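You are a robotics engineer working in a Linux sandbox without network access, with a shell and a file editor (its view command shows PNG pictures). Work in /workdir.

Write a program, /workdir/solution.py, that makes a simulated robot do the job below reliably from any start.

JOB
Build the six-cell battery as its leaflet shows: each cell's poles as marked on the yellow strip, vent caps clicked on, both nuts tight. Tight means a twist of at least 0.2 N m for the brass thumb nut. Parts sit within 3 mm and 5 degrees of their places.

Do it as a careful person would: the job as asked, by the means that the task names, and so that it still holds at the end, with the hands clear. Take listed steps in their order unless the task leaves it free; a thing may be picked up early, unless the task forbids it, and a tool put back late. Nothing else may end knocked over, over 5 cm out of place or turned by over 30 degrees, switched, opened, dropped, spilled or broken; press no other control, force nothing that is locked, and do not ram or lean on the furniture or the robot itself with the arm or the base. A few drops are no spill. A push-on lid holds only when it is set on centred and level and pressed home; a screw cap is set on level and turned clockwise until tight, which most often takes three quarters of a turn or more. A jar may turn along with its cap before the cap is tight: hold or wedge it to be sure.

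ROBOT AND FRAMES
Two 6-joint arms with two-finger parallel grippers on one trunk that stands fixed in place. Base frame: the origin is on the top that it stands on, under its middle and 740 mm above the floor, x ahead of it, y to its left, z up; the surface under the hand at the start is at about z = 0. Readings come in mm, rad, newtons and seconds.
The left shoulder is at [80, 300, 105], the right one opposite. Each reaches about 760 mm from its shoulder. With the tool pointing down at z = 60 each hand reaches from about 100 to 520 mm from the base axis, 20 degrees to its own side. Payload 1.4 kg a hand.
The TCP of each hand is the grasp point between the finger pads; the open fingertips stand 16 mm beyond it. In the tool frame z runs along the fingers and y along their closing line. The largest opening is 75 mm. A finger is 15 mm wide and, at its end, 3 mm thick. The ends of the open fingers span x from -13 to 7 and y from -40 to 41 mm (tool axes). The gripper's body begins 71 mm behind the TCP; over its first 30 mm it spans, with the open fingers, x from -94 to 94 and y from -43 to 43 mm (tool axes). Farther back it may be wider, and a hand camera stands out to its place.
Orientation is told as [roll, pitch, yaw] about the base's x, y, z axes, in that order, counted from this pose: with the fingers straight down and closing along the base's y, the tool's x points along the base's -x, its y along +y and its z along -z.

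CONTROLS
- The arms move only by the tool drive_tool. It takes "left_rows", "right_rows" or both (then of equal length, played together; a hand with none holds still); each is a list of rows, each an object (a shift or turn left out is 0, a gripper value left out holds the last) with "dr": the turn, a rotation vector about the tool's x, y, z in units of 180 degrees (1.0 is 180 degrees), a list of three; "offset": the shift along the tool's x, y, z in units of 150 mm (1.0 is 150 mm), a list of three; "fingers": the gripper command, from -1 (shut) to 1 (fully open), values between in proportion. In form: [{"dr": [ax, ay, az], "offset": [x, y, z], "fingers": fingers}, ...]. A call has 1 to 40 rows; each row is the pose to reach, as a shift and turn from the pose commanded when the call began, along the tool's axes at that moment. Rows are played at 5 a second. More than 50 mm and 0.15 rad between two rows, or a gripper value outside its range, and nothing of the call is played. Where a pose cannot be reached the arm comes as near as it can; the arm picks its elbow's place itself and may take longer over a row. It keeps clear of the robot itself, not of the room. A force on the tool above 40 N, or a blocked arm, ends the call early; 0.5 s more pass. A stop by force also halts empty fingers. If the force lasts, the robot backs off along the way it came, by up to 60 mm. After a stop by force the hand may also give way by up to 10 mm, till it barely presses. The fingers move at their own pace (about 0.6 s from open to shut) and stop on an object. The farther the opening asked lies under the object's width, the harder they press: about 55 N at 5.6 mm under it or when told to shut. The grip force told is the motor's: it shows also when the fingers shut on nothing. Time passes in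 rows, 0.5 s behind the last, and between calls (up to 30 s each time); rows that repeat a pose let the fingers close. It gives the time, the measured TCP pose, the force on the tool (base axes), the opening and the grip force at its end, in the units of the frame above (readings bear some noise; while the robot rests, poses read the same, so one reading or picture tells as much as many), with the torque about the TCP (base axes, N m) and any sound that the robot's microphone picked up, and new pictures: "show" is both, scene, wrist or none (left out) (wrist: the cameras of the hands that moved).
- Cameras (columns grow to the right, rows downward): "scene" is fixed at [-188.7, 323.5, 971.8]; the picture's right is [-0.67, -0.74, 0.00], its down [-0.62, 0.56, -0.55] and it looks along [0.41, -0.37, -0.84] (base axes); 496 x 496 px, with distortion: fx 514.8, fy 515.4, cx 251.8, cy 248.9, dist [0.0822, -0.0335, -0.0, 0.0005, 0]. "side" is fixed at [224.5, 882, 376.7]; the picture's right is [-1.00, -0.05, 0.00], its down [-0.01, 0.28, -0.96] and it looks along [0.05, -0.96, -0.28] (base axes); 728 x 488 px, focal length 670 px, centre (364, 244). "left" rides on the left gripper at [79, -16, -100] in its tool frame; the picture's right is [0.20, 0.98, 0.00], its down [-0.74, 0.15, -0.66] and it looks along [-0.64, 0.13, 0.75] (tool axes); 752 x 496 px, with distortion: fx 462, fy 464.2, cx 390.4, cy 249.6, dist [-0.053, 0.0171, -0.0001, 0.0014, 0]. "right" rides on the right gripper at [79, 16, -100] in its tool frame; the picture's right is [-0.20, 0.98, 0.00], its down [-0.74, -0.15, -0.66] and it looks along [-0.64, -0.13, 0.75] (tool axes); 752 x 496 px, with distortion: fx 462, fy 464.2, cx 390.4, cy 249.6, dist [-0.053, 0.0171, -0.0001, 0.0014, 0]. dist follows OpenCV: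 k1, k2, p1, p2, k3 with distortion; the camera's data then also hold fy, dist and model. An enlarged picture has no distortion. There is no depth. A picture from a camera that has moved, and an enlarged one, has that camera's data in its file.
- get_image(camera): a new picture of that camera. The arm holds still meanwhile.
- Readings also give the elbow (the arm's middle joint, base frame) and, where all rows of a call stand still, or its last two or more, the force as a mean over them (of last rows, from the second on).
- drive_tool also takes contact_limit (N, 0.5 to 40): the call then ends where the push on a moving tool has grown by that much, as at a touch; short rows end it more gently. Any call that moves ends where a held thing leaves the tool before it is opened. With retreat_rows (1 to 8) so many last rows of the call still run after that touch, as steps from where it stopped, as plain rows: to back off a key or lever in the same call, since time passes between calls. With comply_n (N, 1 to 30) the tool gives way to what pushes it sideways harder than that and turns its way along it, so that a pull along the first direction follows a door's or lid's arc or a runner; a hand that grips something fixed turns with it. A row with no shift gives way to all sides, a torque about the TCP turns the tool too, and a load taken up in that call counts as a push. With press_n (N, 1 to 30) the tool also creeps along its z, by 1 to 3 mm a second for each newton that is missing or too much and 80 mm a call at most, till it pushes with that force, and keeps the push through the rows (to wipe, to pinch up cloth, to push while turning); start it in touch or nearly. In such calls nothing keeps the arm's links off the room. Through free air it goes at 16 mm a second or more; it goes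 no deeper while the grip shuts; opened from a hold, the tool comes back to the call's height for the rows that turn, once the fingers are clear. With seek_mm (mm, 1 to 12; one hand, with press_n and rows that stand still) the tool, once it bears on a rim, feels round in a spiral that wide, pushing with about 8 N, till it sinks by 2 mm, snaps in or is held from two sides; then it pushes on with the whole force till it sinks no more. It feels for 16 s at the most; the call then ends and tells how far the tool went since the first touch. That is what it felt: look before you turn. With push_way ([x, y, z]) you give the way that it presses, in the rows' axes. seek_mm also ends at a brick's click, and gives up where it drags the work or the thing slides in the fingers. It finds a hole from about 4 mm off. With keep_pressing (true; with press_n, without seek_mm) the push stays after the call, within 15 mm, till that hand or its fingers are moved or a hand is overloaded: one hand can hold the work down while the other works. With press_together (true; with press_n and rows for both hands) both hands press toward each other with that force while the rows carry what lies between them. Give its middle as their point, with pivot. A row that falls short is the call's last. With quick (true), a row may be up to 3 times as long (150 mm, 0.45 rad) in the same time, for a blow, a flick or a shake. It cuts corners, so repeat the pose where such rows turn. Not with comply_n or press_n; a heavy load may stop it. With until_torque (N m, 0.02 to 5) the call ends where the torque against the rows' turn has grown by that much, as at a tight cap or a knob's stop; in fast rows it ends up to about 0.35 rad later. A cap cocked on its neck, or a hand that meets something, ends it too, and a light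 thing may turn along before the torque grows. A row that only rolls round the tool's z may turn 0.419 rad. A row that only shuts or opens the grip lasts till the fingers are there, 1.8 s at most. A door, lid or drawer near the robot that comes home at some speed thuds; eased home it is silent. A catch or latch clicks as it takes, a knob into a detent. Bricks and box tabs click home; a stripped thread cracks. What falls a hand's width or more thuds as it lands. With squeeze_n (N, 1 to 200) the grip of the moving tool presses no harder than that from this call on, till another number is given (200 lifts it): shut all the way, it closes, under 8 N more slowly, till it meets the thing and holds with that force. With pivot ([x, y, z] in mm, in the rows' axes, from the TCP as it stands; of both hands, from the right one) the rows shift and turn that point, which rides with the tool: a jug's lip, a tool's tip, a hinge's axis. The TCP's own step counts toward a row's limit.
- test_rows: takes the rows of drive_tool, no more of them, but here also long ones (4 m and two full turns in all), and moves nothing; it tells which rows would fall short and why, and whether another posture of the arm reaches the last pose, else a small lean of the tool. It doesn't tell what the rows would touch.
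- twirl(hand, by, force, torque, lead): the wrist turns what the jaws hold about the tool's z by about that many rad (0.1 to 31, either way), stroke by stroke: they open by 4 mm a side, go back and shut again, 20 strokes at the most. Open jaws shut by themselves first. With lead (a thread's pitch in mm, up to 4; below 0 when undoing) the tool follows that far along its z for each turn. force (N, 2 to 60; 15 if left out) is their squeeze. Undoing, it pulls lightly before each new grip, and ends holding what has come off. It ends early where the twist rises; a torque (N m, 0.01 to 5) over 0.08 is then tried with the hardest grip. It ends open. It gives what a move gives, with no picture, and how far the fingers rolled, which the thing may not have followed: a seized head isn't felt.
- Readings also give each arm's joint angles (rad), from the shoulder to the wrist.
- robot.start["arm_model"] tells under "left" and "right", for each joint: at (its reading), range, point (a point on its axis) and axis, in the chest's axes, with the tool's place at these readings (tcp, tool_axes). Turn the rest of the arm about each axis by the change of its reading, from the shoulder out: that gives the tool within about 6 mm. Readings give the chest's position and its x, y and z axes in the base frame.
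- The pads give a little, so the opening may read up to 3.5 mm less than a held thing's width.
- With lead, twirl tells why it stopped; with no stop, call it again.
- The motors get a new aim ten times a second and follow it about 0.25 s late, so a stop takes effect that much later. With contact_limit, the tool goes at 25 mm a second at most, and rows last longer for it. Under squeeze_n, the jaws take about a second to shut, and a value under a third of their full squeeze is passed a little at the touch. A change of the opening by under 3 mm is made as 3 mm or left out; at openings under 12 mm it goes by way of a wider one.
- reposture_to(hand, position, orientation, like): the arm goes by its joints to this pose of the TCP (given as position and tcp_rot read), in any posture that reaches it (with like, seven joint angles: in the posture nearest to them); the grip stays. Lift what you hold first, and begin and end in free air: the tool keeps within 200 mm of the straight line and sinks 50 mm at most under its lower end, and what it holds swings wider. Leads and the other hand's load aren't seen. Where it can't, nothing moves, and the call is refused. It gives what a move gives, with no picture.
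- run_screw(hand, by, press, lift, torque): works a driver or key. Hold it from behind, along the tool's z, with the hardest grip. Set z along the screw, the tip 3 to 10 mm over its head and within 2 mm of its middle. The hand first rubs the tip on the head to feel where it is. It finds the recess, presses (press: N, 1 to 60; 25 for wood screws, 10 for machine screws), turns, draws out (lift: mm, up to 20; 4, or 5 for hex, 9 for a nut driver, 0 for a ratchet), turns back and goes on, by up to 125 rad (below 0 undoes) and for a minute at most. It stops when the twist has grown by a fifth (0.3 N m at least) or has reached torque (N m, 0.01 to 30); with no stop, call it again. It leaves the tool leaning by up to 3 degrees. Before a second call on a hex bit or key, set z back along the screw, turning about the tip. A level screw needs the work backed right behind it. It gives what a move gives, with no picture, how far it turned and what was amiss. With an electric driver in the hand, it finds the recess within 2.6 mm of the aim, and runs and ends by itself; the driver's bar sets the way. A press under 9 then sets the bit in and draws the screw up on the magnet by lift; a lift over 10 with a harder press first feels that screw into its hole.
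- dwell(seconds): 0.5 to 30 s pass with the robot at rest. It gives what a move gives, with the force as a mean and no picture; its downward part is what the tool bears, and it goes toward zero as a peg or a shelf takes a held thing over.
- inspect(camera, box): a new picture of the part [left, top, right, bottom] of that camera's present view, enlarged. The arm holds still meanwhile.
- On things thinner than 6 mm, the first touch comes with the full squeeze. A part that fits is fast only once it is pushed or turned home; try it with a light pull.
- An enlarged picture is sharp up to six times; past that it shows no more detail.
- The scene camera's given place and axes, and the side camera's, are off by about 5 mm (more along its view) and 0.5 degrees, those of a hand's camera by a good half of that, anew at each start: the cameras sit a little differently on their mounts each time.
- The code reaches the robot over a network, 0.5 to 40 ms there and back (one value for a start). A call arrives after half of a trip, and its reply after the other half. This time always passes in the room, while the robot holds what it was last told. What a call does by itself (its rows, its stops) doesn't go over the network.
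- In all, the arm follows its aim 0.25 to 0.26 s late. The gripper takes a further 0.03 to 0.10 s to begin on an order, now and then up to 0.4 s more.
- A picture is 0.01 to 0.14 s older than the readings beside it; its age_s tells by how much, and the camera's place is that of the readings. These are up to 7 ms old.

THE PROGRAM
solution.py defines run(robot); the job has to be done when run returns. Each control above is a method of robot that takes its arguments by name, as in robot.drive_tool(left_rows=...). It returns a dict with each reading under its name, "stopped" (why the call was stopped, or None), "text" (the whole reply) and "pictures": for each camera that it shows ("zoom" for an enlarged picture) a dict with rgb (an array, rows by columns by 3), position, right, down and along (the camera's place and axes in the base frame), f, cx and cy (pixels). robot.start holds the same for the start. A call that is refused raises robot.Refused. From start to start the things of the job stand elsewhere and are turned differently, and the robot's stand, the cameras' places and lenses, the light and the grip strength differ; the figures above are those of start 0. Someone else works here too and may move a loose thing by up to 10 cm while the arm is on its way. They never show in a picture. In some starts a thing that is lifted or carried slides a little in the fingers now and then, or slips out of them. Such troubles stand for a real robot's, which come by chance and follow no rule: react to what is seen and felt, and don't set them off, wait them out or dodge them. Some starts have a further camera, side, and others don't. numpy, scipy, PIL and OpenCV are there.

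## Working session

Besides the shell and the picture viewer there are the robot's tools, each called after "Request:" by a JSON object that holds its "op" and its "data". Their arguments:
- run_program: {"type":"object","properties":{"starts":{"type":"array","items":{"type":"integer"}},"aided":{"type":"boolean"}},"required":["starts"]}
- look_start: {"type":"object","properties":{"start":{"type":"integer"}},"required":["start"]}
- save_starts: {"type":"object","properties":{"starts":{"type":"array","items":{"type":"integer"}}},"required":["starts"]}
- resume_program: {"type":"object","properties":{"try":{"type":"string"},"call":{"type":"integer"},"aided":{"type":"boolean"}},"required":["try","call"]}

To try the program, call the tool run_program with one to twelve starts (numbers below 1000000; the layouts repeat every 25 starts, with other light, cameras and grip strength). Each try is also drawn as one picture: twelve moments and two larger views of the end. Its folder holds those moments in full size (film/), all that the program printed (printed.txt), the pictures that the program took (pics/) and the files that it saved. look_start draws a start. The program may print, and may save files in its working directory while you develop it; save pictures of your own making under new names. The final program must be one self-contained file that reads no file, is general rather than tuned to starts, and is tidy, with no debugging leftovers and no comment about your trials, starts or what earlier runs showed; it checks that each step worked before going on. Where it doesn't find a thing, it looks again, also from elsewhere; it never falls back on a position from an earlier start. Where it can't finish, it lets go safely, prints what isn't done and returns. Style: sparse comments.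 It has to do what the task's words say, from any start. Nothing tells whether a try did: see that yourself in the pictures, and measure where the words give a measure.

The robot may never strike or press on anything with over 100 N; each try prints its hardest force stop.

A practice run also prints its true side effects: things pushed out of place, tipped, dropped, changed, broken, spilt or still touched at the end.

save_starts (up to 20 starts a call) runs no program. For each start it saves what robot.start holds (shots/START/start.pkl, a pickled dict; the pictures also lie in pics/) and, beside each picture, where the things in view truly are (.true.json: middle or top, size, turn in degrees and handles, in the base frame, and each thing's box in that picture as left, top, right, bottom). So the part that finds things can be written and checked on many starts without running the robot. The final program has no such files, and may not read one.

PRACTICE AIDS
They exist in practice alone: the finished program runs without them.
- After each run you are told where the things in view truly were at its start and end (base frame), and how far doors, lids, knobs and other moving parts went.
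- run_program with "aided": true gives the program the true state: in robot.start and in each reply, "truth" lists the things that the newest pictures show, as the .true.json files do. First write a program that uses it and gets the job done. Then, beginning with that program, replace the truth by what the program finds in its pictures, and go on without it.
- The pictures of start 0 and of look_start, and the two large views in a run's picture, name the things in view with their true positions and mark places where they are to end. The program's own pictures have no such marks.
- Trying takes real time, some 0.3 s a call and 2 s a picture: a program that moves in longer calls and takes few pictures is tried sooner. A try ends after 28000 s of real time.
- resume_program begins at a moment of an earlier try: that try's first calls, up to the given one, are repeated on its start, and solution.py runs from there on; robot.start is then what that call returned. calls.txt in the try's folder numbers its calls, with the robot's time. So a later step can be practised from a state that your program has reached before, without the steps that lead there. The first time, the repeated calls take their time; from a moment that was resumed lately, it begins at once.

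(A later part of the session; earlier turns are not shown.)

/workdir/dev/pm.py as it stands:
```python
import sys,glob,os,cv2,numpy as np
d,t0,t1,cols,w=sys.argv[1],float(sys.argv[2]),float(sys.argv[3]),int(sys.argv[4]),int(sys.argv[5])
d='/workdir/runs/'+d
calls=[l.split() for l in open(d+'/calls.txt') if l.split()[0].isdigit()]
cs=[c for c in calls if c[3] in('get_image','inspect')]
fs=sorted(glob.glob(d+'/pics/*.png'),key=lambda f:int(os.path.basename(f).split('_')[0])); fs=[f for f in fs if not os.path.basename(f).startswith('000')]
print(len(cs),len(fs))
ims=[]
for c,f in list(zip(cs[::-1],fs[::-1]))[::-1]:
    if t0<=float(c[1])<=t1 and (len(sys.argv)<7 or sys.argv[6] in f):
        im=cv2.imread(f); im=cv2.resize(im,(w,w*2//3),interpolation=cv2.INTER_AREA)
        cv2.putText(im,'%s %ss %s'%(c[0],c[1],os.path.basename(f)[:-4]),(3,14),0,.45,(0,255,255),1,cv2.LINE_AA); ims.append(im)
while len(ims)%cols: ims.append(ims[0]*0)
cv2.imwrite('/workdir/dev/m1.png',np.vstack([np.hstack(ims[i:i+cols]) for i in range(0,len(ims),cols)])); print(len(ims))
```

```bash
cd /workdir; grep "^T" runs/052_start267/log.txt; python3 dev/pm.py 050_start257 400 900 12 158
```

```text
T -- -- ok ok 1.2 6.1 -6.6
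T ok ok ok ok 5.5 7.2 2.6
T -- -- ok ok -1.4 4.8 -11.9
T -- -- ok ok 2.8 7.7 -5.0
T -- -- -- -- -3.2 1.7 -10.9
T -- -- -- -- -1.9 3.1 -9.7
T -- -- -- -- -6.6 0.0 -14.5
T ok ok ok ok 3.2 9.1 -7.1
T -- -- ok ok 0.0 5.1 -7.9
T -- -- -- -- -5.8 -1.6 -13.2
T -- -- ok ok -9.0 -2.2 -17.4
T ok ok ok ok 6.2 7.9 3.6
T -- -- ok ok 1.3 7.2 -7.9
T -- -- ok ok -4.3 2.5 -13.7
T ok ok ok ok 4.0 4.0 4.0
T -- -- ok ok 2.5 8.5 -6.9
T ok ok ok ok 2.3 2.3 -1.1
T -- -- ok ok -0.8 4.1 -8.3
T -- -- ok ok -0.5 5.7 -10.1
T -- -- -- -- -0.4 4.1 -7.3
T -- -- -- -- -3.3 2.2 -11.8
T -- -- ok ok -6.5 -0.4 -14.1
T -- -- ok ok 0.3 5.7 -9.9
T -- -- -- -- -1.9 3.7 -11.4
T ok ok ok ok 2.9 7.9 -5.0
T -- -- -- -- -4.5 1.7 -14.0
T -- -- ok ok 2.0 7.5 -6.6
T ok ok ok ok 3.6 8.3 -3.8
T ok ok ok ok 7.8 9.4 5.5
T ok ok ok ok 4.0 8.9 -3.9
254 254
60
```

View /workdir/dev/m1.png

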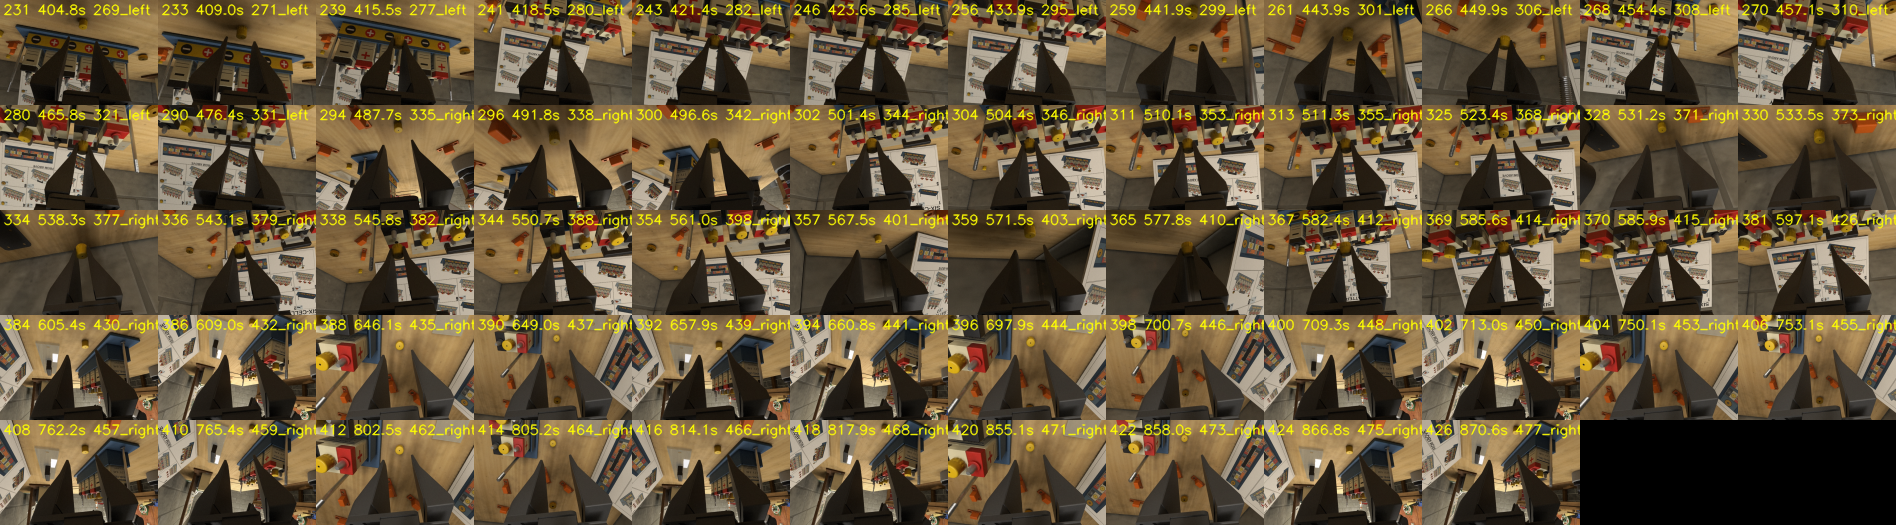

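```bash
cd /workdir/runs/050_start257/pics; python3 - <<'E'
import cv2,numpy as np
ims=[cv2.imread(f'{n}_right.png')[:330,150:630] for n in (430,432,435,437,439,441)]
cv2.imwrite('/workdir/dev/m1.png',np.vstack([np.hstack(ims[:3]),np.hstack(ims[3:])]))
E
cd /workdir; python3 dev/pm.py 050_start257 870 990 8 235; sed -n '/^class Thing/,/^class Floor/p' src/60_world.py; sed -n 1,22p src/60_world.py; cp dev/m1.png dev/m2.png; cd runs/050_start257/pics; python3 - <<'E'
import cv2,numpy as np
ims=[cv2.imread(f'{n}_right.png')[:330,150:630] for n in (430,432,435,437,439,441)]
cv2.imwrite('/workdir/dev/m1.png',np.vstack([np.hstack(ims[:3]),np.hstack(ims[3:])]))
E
```

```text
254 254
16
class Thing(Frame):
    """A part. Its pose counts from its holder: a hand, another part, or (None) the table."""

    def __init__(self, belief, kind, T, cov):
        super().__init__(belief, T, cov)
        self.kind, self.shape, self.holder, self.lost, self.fit = kind, SHAPES[kind], None, False, None
        self.failures = self.moves = self.sightings = self.misses = 0

    def guess(self):
        return super().guess() if self.holder is None else self.holder.guess() @ super().guess()

    def where(self):
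        return self.T if self.holder is None else self.holder.where() @ self.T

    def pass_to(self, holder):
        self.become(self.guess() if holder is None else holder.guess().inv() @ self.guess())
        self.holder = holder

    def middle(self):
        return move(self.where(), self.shape.middle)

    def fallen(self):
        return lean(self.where()) > 20 * DEG

    def resting(self, mm, deg, up=0.05, tilt=0.05):
        """The covariance of a part that may have slid and turned on the table."""
        A = adjoint(inv(self.where()) @ pose(self.middle()))
        return A @ spread((mm, mm, up), (tilt, tilt, deg)) @ A.T

    def sliding(self, mm, deg):
        """The covariance of a held part that may have slid between the fingers."""
        A = adjoint(inv(self.T) @ pose(6 * Z))
        return A @ spread((mm, 1, mm), (3, deg, 3)) @ A.T


class Floor:


# ---------------------------------------------------------------- the table and what stands on it

COUNT = dict(leaflet=1, carrier=1, cell=6, cover=1, link=5, cap=6, nut=2)
WEIGHT = dict(cell=1.5, cover=0.8, link=0.2, cap=0.02, nut=0.5)
# To find a part: its telling stuff, the least area of that (mm2), turns to try, how far to look round it, in what steps.
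CLUES = dict(leaflet=(PAPER, 9000, np.arange(-24, 25, 8), (70, 130), 14), carrier=(BLUE, 2500, np.arange(0, 180, 8), (100, 20), 10),
             cell=(RED, 120, np.arange(0, 360, 20), (8, 8), 4), cover=(BLACK, 450, np.arange(0, 180, 9), (30, 6), 6),
             link=(ORANGE, 90, np.arange(0, 180, 15), (5, 5), 2.5), cap=(YELLOW, 60, [0], (4, 4), 2),
             nut=(BRASS, 100, [0], (8, 8), 2))
# How a part that has fallen over can lie on the table: the axes that it tips about, and the angles.
FALLEN = dict(cell=([X, -X, Y, -Y], [90]), cap=([Y], [90, 180]), nut=([Y], [47, 90, 180]), link=([X], [90, 180]), cover=([X], [120]))


def tipped(kind, angles):
    return [SHAPES[kind].laid(axis, deg) for deg in angles for axis in FALLEN[kind][0][:4 if deg else 1]]


def corners(box):
    return np.array([(x, y, z) for x in box[[0, 3]] for y in box[[1, 4]] for z in box[[2, 5]]])
```

View /workdir/dev/m1.png

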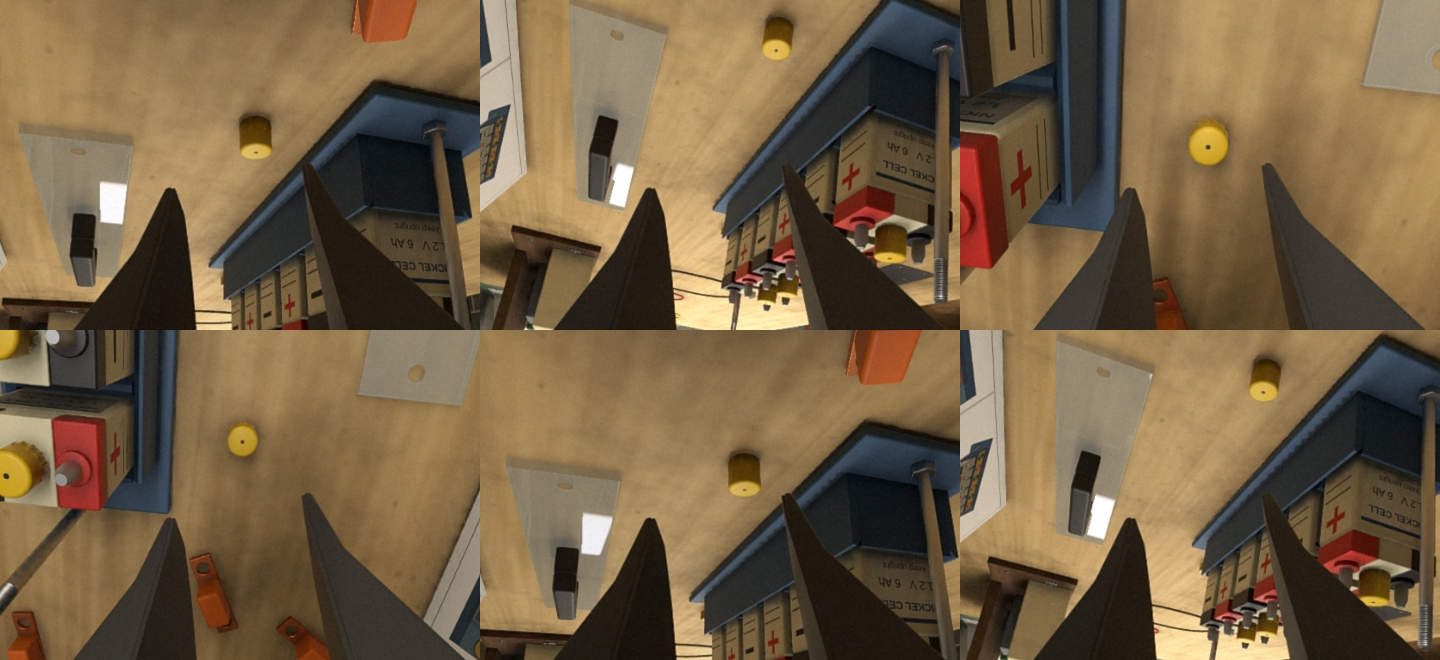

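View /workdir/dev/m2.png

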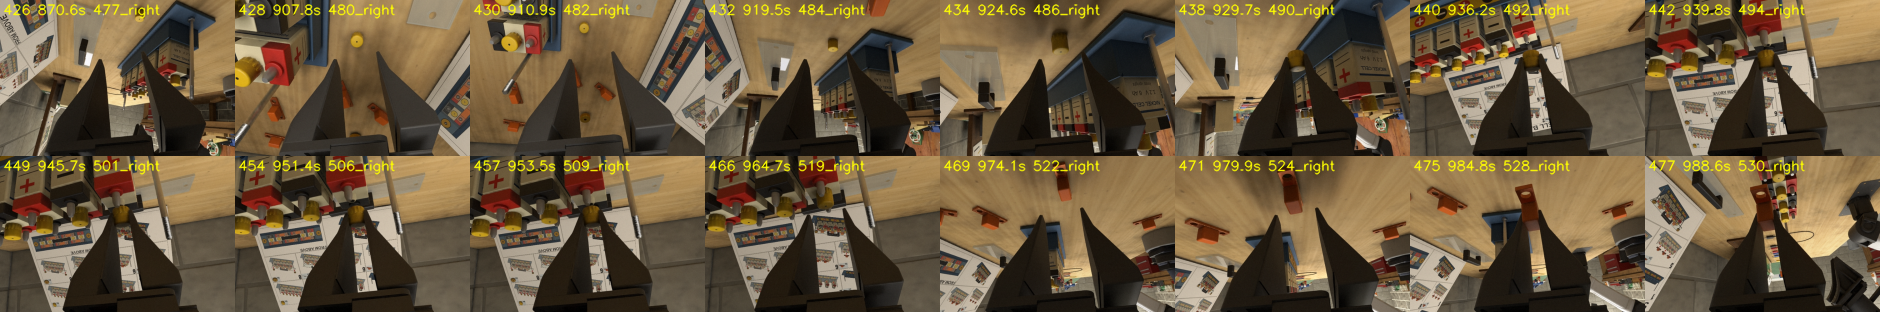

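```bash
cd /workdir && wc -l src/*.py && cat src/80_rig.py
```

```text
   180 src/10_geometry.py
   281 src/20_shapes.py
   246 src/30_view.py
    95 src/40_belief.py
   206 src/50_arm.py
   354 src/60_world.py
   121 src/70_space.py
   262 src/80_rig.py
   264 src/85_plan.py
   530 src/90_job.py
  2539 total


# ---------------------------------------------------------------- moving and looking

class Rig:
    JOINT_SETS = (np.arange(1, 64)[:, None] >> np.arange(6)) & 1
    LANDING, LEAST = np.array([2, 2.5, 2.5, 2.5, 2.5, 2.5]) * 1e-3, 0.003

    def __init__(self, robot):
        self.robot, self.belief, self.snapped = robot, Belief(), False
        self.arms = [Arm(self.belief, robot.start, name) for name in ('left', 'right')]
        self.world = World(self.belief)
        self.space = Space(self.world, self.arms)
        self.frames = {name: View(robot.start['pictures'][name]) for name in ('scene', 'left', 'right')}
        for view in self.frames.values():
            view.level(None, view.clear)
        self.woods = {name: view.wood for name, view in self.frames.items()}
        self.scene = Frame(self.belief, self.frames['scene'].given, spread((6, 6, 10), 0.7))

    def drive(self, arm, C, **options):
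        C = arm.playable(C)
        for rows in np.array_split(C, 1 + (len(C) - 1) // 40):
            try:
                reply = self.robot.drive_tool(**{arm.name + '_rows': arm.rows(rows)}, **options)
            except self.robot.Refused as refusal:
                raise Trouble(f'a move was refused: {refusal}')
            arm.aimed, self.snapped = rows[-1], self.snapped or 'snap' in reply['text']
            for each in self.arms:
                each.read(reply)
                if reply['stopped']:
                    each.aimed = each.q.copy()
            if 'out of reach' in reply['text'] or 'block' in (reply['stopped'] or ''):
                arm.fell_short(rows)
            if reply['stopped']:
                raise Trouble(f'the {arm.name} arm was stopped: {reply["stopped"]}')
            if 'out of reach' in reply['text']:
                arm.aimed, arm.adrift = arm.q + arm.sag(arm.q), True
                raise Trouble(f'the {arm.name} arm fell short of its aim')
        if arm.held and arm.width < arm.gripped - 4:
            raise Trouble(f'the {arm.held.kind} left the fingers')

    def rebase(self, arm):
        """Rows count from the commanded pose. Where that is in doubt, commands the present one anew."""
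        if arm.adrift and self.space.gaps(arm, arm.q, arm.width).min() > 8 and arm.solve(arm.where())[1] > 0.04:
            try:
                reply = self.robot.reposture_to(**arm.posture)
            except self.robot.Refused:
                return
            arm.aimed, arm.bias, arm.adrift = arm.q.copy(), np.zeros(6), False
            arm.read(reply)

    def glide(self, arm, Q, speed=1.0, free=True):
        Q = arm.paced(Q, speed)
        self.drive(arm, arm.commands(np.vstack([Q, Q[-1]])))
        if free:
            arm.learn_friction(Q[-1] - Q[max(len(Q) - 4, 0)])

    def travel(self, arm, goal, speed=1.0, then=np.zeros((0, 6))):
        other = self.arms[arm is self.arms[0]]
        if abs(other.q - other.rest).max() > 0.1:
            rest, arm.rest = arm.rest, arm.q
            try:
                self.travel(other, other.rest)
            finally:
                arm.rest = rest
        self.rebase(arm)
        Q, allowed = self.space.route(arm, goal)
        self.glide(arm, np.vstack([Q, then]), min(speed, allowed))

    def shut(self, arm, squeeze=200):
        arm.opening = 0.0
        self.drive(arm, [arm.aimed] * (2 + int(arm.width / 25) + 2 * (squeeze < 200)), squeeze_n=squeeze)

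    def release(self, arm, opening):
        """Takes all strain off the joints and opens the fingers, no wider than there is room for."""
        self.drive(arm, [arm.q + arm.sag(arm.q)])
        arm.opening = min(opening, 75)
        for _ in range(2):
            self.drive(arm, [arm.aimed] * 2)
            if arm.width > arm.opening - 2:
                return
        arm.opening = arm.width - 0.3
        self.drive(arm, [arm.aimed] * 2)

    def settle(self, arm, goal, point, within, tries=12):
        """Brings a point of the tool to its goal. Joints stick and slip, so as few of them move as will do."""
        push = np.zeros(6)
        for left in range(tries, -1, -1):
            T, q = arm.where(), arm.q
            miss = np.r_[move(goal, point) - move(T, point), turn_of(goal @ inv(T))] / within
            if norm(miss) < 1 + 0.6 * (1 - left / max(tries, 1)) or not left:
                return norm(miss) < 1.6
            J = adjoint(pose(-T[:3, :3] @ point, T[:3, :3])) @ arm.chain.jacobian(q) / within[:, None]
            Js = J * self.JOINT_SETS[:, None]
            steps = np.linalg.solve(Js.swapaxes(1, 2) @ Js + 30 * np.eye(6), (miss @ Js)[..., None])[..., 0]
            steps = np.sign(steps) * np.maximum(abs(steps), self.LEAST) * self.JOINT_SETS
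            steps = np.clip(steps, np.minimum(arm.chain.low + 0.02 - q, 0), np.maximum(arm.chain.high - 0.02 - q, 0))
            step = steps[np.argmin(norm(miss - steps @ J.T) ** 2 + self.JOINT_SETS @ (norm(J.T) * self.LANDING) ** 2)]
            way, rest = np.sign(step), q + arm.sag(q)
            aim = np.where(way, rest + step + way * (arm.band + push), (rest + arm.aimed) / 2)
            aim = np.clip(aim, arm.chain.low + 0.002, arm.chain.high - 0.002)
            self.drive(arm, [aim + way * np.clip(0.009 - abs(step), 0, 1), aim])
            stuck = (way != 0) & (abs(arm.q - q) < 0.0015)
            push = np.where(stuck, push + 0.003, push * (way == 0))
            arm.learn_friction((arm.q - q) * abs(way))

    def picture(self, arm=None, box=None, fingers=False):
        """A view through that arm's camera, or the scene camera, with the robot taken out."""
        name = arm.name if arm else 'scene'
        reply = self.robot.inspect(camera=name, box=box) if box else self.robot.get_image(camera=name)
        view, eye = View(reply['pictures']['zoom' if box else name], not arm), arm.camera().T if arm else self.scene.T
        if arm and not fingers:
            self.hide_hand(view, arm)
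        self.hide_robot(view, eye, arm)
        view.level(self.woods[name], self.world.unhidden(view, eye))
        if not box:
            self.woods[name] = view.wood
        return view

    def hide_robot(self, view, eye, but=None):
        for arm in self.arms:
            if arm is not but:
                P, r = arm.balls(arm.q, arm.width)
                view.hide_balls(move(inv(eye), P[0]), r + 3 + 7 * (r > 12.5))
        view.hide_balls(move(inv(eye), POLE_BALLS[:, :3]), POLE_BALLS[:, 3] + 5)

    def hide_hand(self, view, arm):
        view.hide(np.array([(x, y, 100) for x in (-200, 200) for y in (35.5, 200)], float))
        for side in (-1, 1):
            for piece in FINGER_PIECES:
                view.hide(move(inv(arm.mount.T), (piece + (0, arm.width / 2, 0)) * (1, side, 1)), 3)

    def anchor(self):
        """Pictures only tell how things stand to each other. This ties them to the base frame, by where the hands began."""
        hands = np.array([(arm.where(arm.first)[:2, 3], arm.chain.tool(arm.first)[:2, 3]) for arm in self.arms])
        believed, read = (flat(*middle, np.arctan2(-x, y)) for middle, (x, y) in zip(hands.mean(0), hands[0] - hands[1]))
        for frame in [self.scene] + [arm.stand for arm in self.arms] + [t for t in self.world.things if t.holder is None]:
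            frame.T = read @ inv(believed) @ frame.T

    def take_in(self, view, camera, wanted=(), most=7, seek=True):
        """Updates the world by one picture, and returns the parts that fitted."""
        world = self.world
        good, gone = world.see(view, camera, most, wanted)
        self.anchor()
        for thing in gone:
            if thing.holder is None and thing.kind != 'leaflet':
                world.forget(thing)
        for thing in wanted[:1]:
            if seek and thing in world.loose(getattr(thing, 'kind', None)) and thing.shape.size < 50 and world.upset(thing.middle()):
                world.rethink(view, camera, thing)
        if seek:
            kinds = [kind for kind in COUNT if kind in world.missing() or (COUNT[kind] > 1 and world.loose(kind))]
            good += world.find(view, camera, kinds)
            world.floor.take(view, camera().T, world.unhidden(view, camera().T))
            for carrier in world.all('carrier'):
                if carrier.fit:
                    world.read_strip(view, camera().T, carrier)
        return good

    def look(self, arm, *wanted, most=7, seek=True):
        return self.take_in(self.picture(arm), arm.camera, wanted, most, seek)

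    def overlook(self, points, *wanted, detail=1.15, seek=True):
        """Looks at these points through the scene camera, in enlarged parts of about that many pixels a millimetre."""
        frame, good = self.frames['scene'], []
        frame.clear[2:-2, 2:-2] = 1
        self.hide_robot(frame, self.scene.T)
        P = move(inv(self.scene.T), points)
        uv = frame.pixels(P)
        left = frame.at(frame.clear, uv) > 0
        while left.sum() > len(points) // 100:
            half = frame.size / 2 * min(1, frame.focal[0] / np.median(P[left, 2]) / detail)
            middles = np.clip(np.r_[uv[left][::1 + left.sum() // 300], [uv[left].mean(0)]][::-1], half, frame.size - half)
            inside = (abs(uv - middles[:, None]) < half - 0.1 * half * (abs(middles[:, None] - frame.size / 2) < frame.size / 2 - half - 1)).all(-1) & left
            best = inside.sum(1).argmax()
            if not inside[best].any():
                break
            view = self.picture(box=[int(v) for v in np.r_[middles[best] - half, middles[best] + half]])
            good += self.take_in(view, self.scene.guess, wanted, 30, seek)
            left &= ~inside[best]
        return good

    def view_from_above(self, arms, points, weights, facing=None, wanted=()):
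        """Takes the best free hand over these points for a look; returns which of them it was to show."""
        options = [(worth * (1 - 0.15 * (abs(arm.q - arm.rest).max() < 0.1)), arm, q, shows) for arm in arms if not arm.held
                   for worth, q, shows in self.space.vantages(arm, self.frames[arm.name], points, weights, facing)]
        for _, arm, q, shows in sorted(options, key=lambda option: -option[0]):
            try:
                self.space.route(arm, q)
            except Trouble:
                continue
            arm.opening = 40.0
            self.travel(arm, q)
            arm.perched = [q, *arm.perched[:8]]
            self.look(arm, *wanted, most=10)
            return shows
        return np.ones(len(points), bool)

    def wake(self):
        """Lifts both hands clear, and finds how their cameras sit by the fingers in view."""
        for arm in self.arms:
            up = np.clip(arm.chain.solve(pose(25 * Z) @ arm.chain.tool(arm.q))[0], arm.chain.low + 0.03, arm.chain.high - 0.03)
            self.glide(arm, [up, np.r_[up[0], -0.1, 1.45, 1.3, 0, up[5]]])
            for opening, q in ((62.0, np.r_[0, -0.3, 1.6, 1.3, 0, 0]), (40.0, PARK)):
                arm.opening = opening
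                self.glide(arm, [q])
                view, guess, blur = self.picture(arm, fingers=True), arm.mount.guess().inv(), spread(0.1, 0.05)
                view.clear[412:] = 0
                fit = Fit(view, finger_shape(arm.width), guess.T, self.belief.cov(guess) + blur)
                if fit.score > 0.55:
                    self.belief.learn(guess, fit.pull, fit.info, blur)
            self.hide_hand(view, arm)
            self.frames[arm.name] = view

    def table(self):
        """Which squares of the table could hold a part."""
        floor = self.world.floor
        reach = np.min([norm(floor.grid[..., :2] - arm.chain.base[:2]) for arm in self.arms], 0)
        return floor.inside(-90) & (reach < 680) & (floor.grid[..., 0] > -50) & (floor.grid[..., 1] < 620)

    def explore(self, done, looks=16):
        """Looks about, from above and through the scene camera, till done() holds."""
        world, floor = self.world, self.world.floor
        tried = np.ones(floor.votes.shape)
        for n in range(looks):
            if done():
                return True
            tall = int('cell' in world.missing() and not world.upsets)
            if n == 6:
                world.upsets += [(middle, 1000) for middle, _ in world.upsets[-1:]]
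            apart = np.min([norm(floor.grid - t.where()[:3, 3]) for t in world.shown() if t.kind != 'leaflet'] + [200 + 0 * tried], 0)
            weights = self.table() * tried * np.exp(-1.2 * floor.searched[tall] - np.maximum(apart - 100, 0) / 40)
            weights *= np.where((floor.votes < 0) & (floor.apart < 15), 0.2, 1) * np.where(floor.inside(0), 1, 0.3)
            for middle, _ in world.upsets[-3:]:
                weights += 3 * self.table() * tried ** 2 * np.exp(-(norm(floor.grid[..., :2] - middle) / 110) ** 2)
            for thing in world.shown():
                weights[floor.near(thing, 12)] = 0
            some = np.zeros(tried.shape, bool)
            some[n % 3::3, n // 3 % 3::3] = True
            some &= weights >= max(np.sort(weights[some])[-250], 1e-9)
            shown = np.zeros(some.shape, np.uint8)
            shown[some] = self.view_from_above(self.arms, floor.grid[some] + (10, LID)[tall] * Z, weights[some])
            tried *= np.where(cv2.dilate(shown, np.ones((3, 3))), 0.5, 1)
            if n % 5 == 2 and not done():
                self.overlook(floor.grid[self.table() & (apart < 190) & ((floor.searched[tall] < 1) | (n > 2))])
        return done()

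    def survey(self):
        world = self.world
        self.wake()
        self.take_in(self.picture(), self.scene.guess)
        self.overlook(world.floor.grid[self.table()])
        for arm in self.arms:
            seen = {}
            for _ in range(3):
                marks = [(t, move(t.where(), (x, 0, 20))) for t in world.shown() if t.kind != 'leaflet'
                         for x in ((-130, -45, 45, 130) if t.kind == 'carrier' else [0])]
                if marks:
                    weights = np.array([(2 if t.kind in ('cell', 'carrier') else 1) * 0.5 ** seen.get(t, 0) for t, _ in marks])
                    self.view_from_above([arm], np.array([p for _, p in marks]), weights)
                    seen = {t: seen.get(t, 0) + (t.fit is not None) for t in world.shown()}
        self.explore(lambda: not {'carrier', 'cell'} & set(world.missing()))
```

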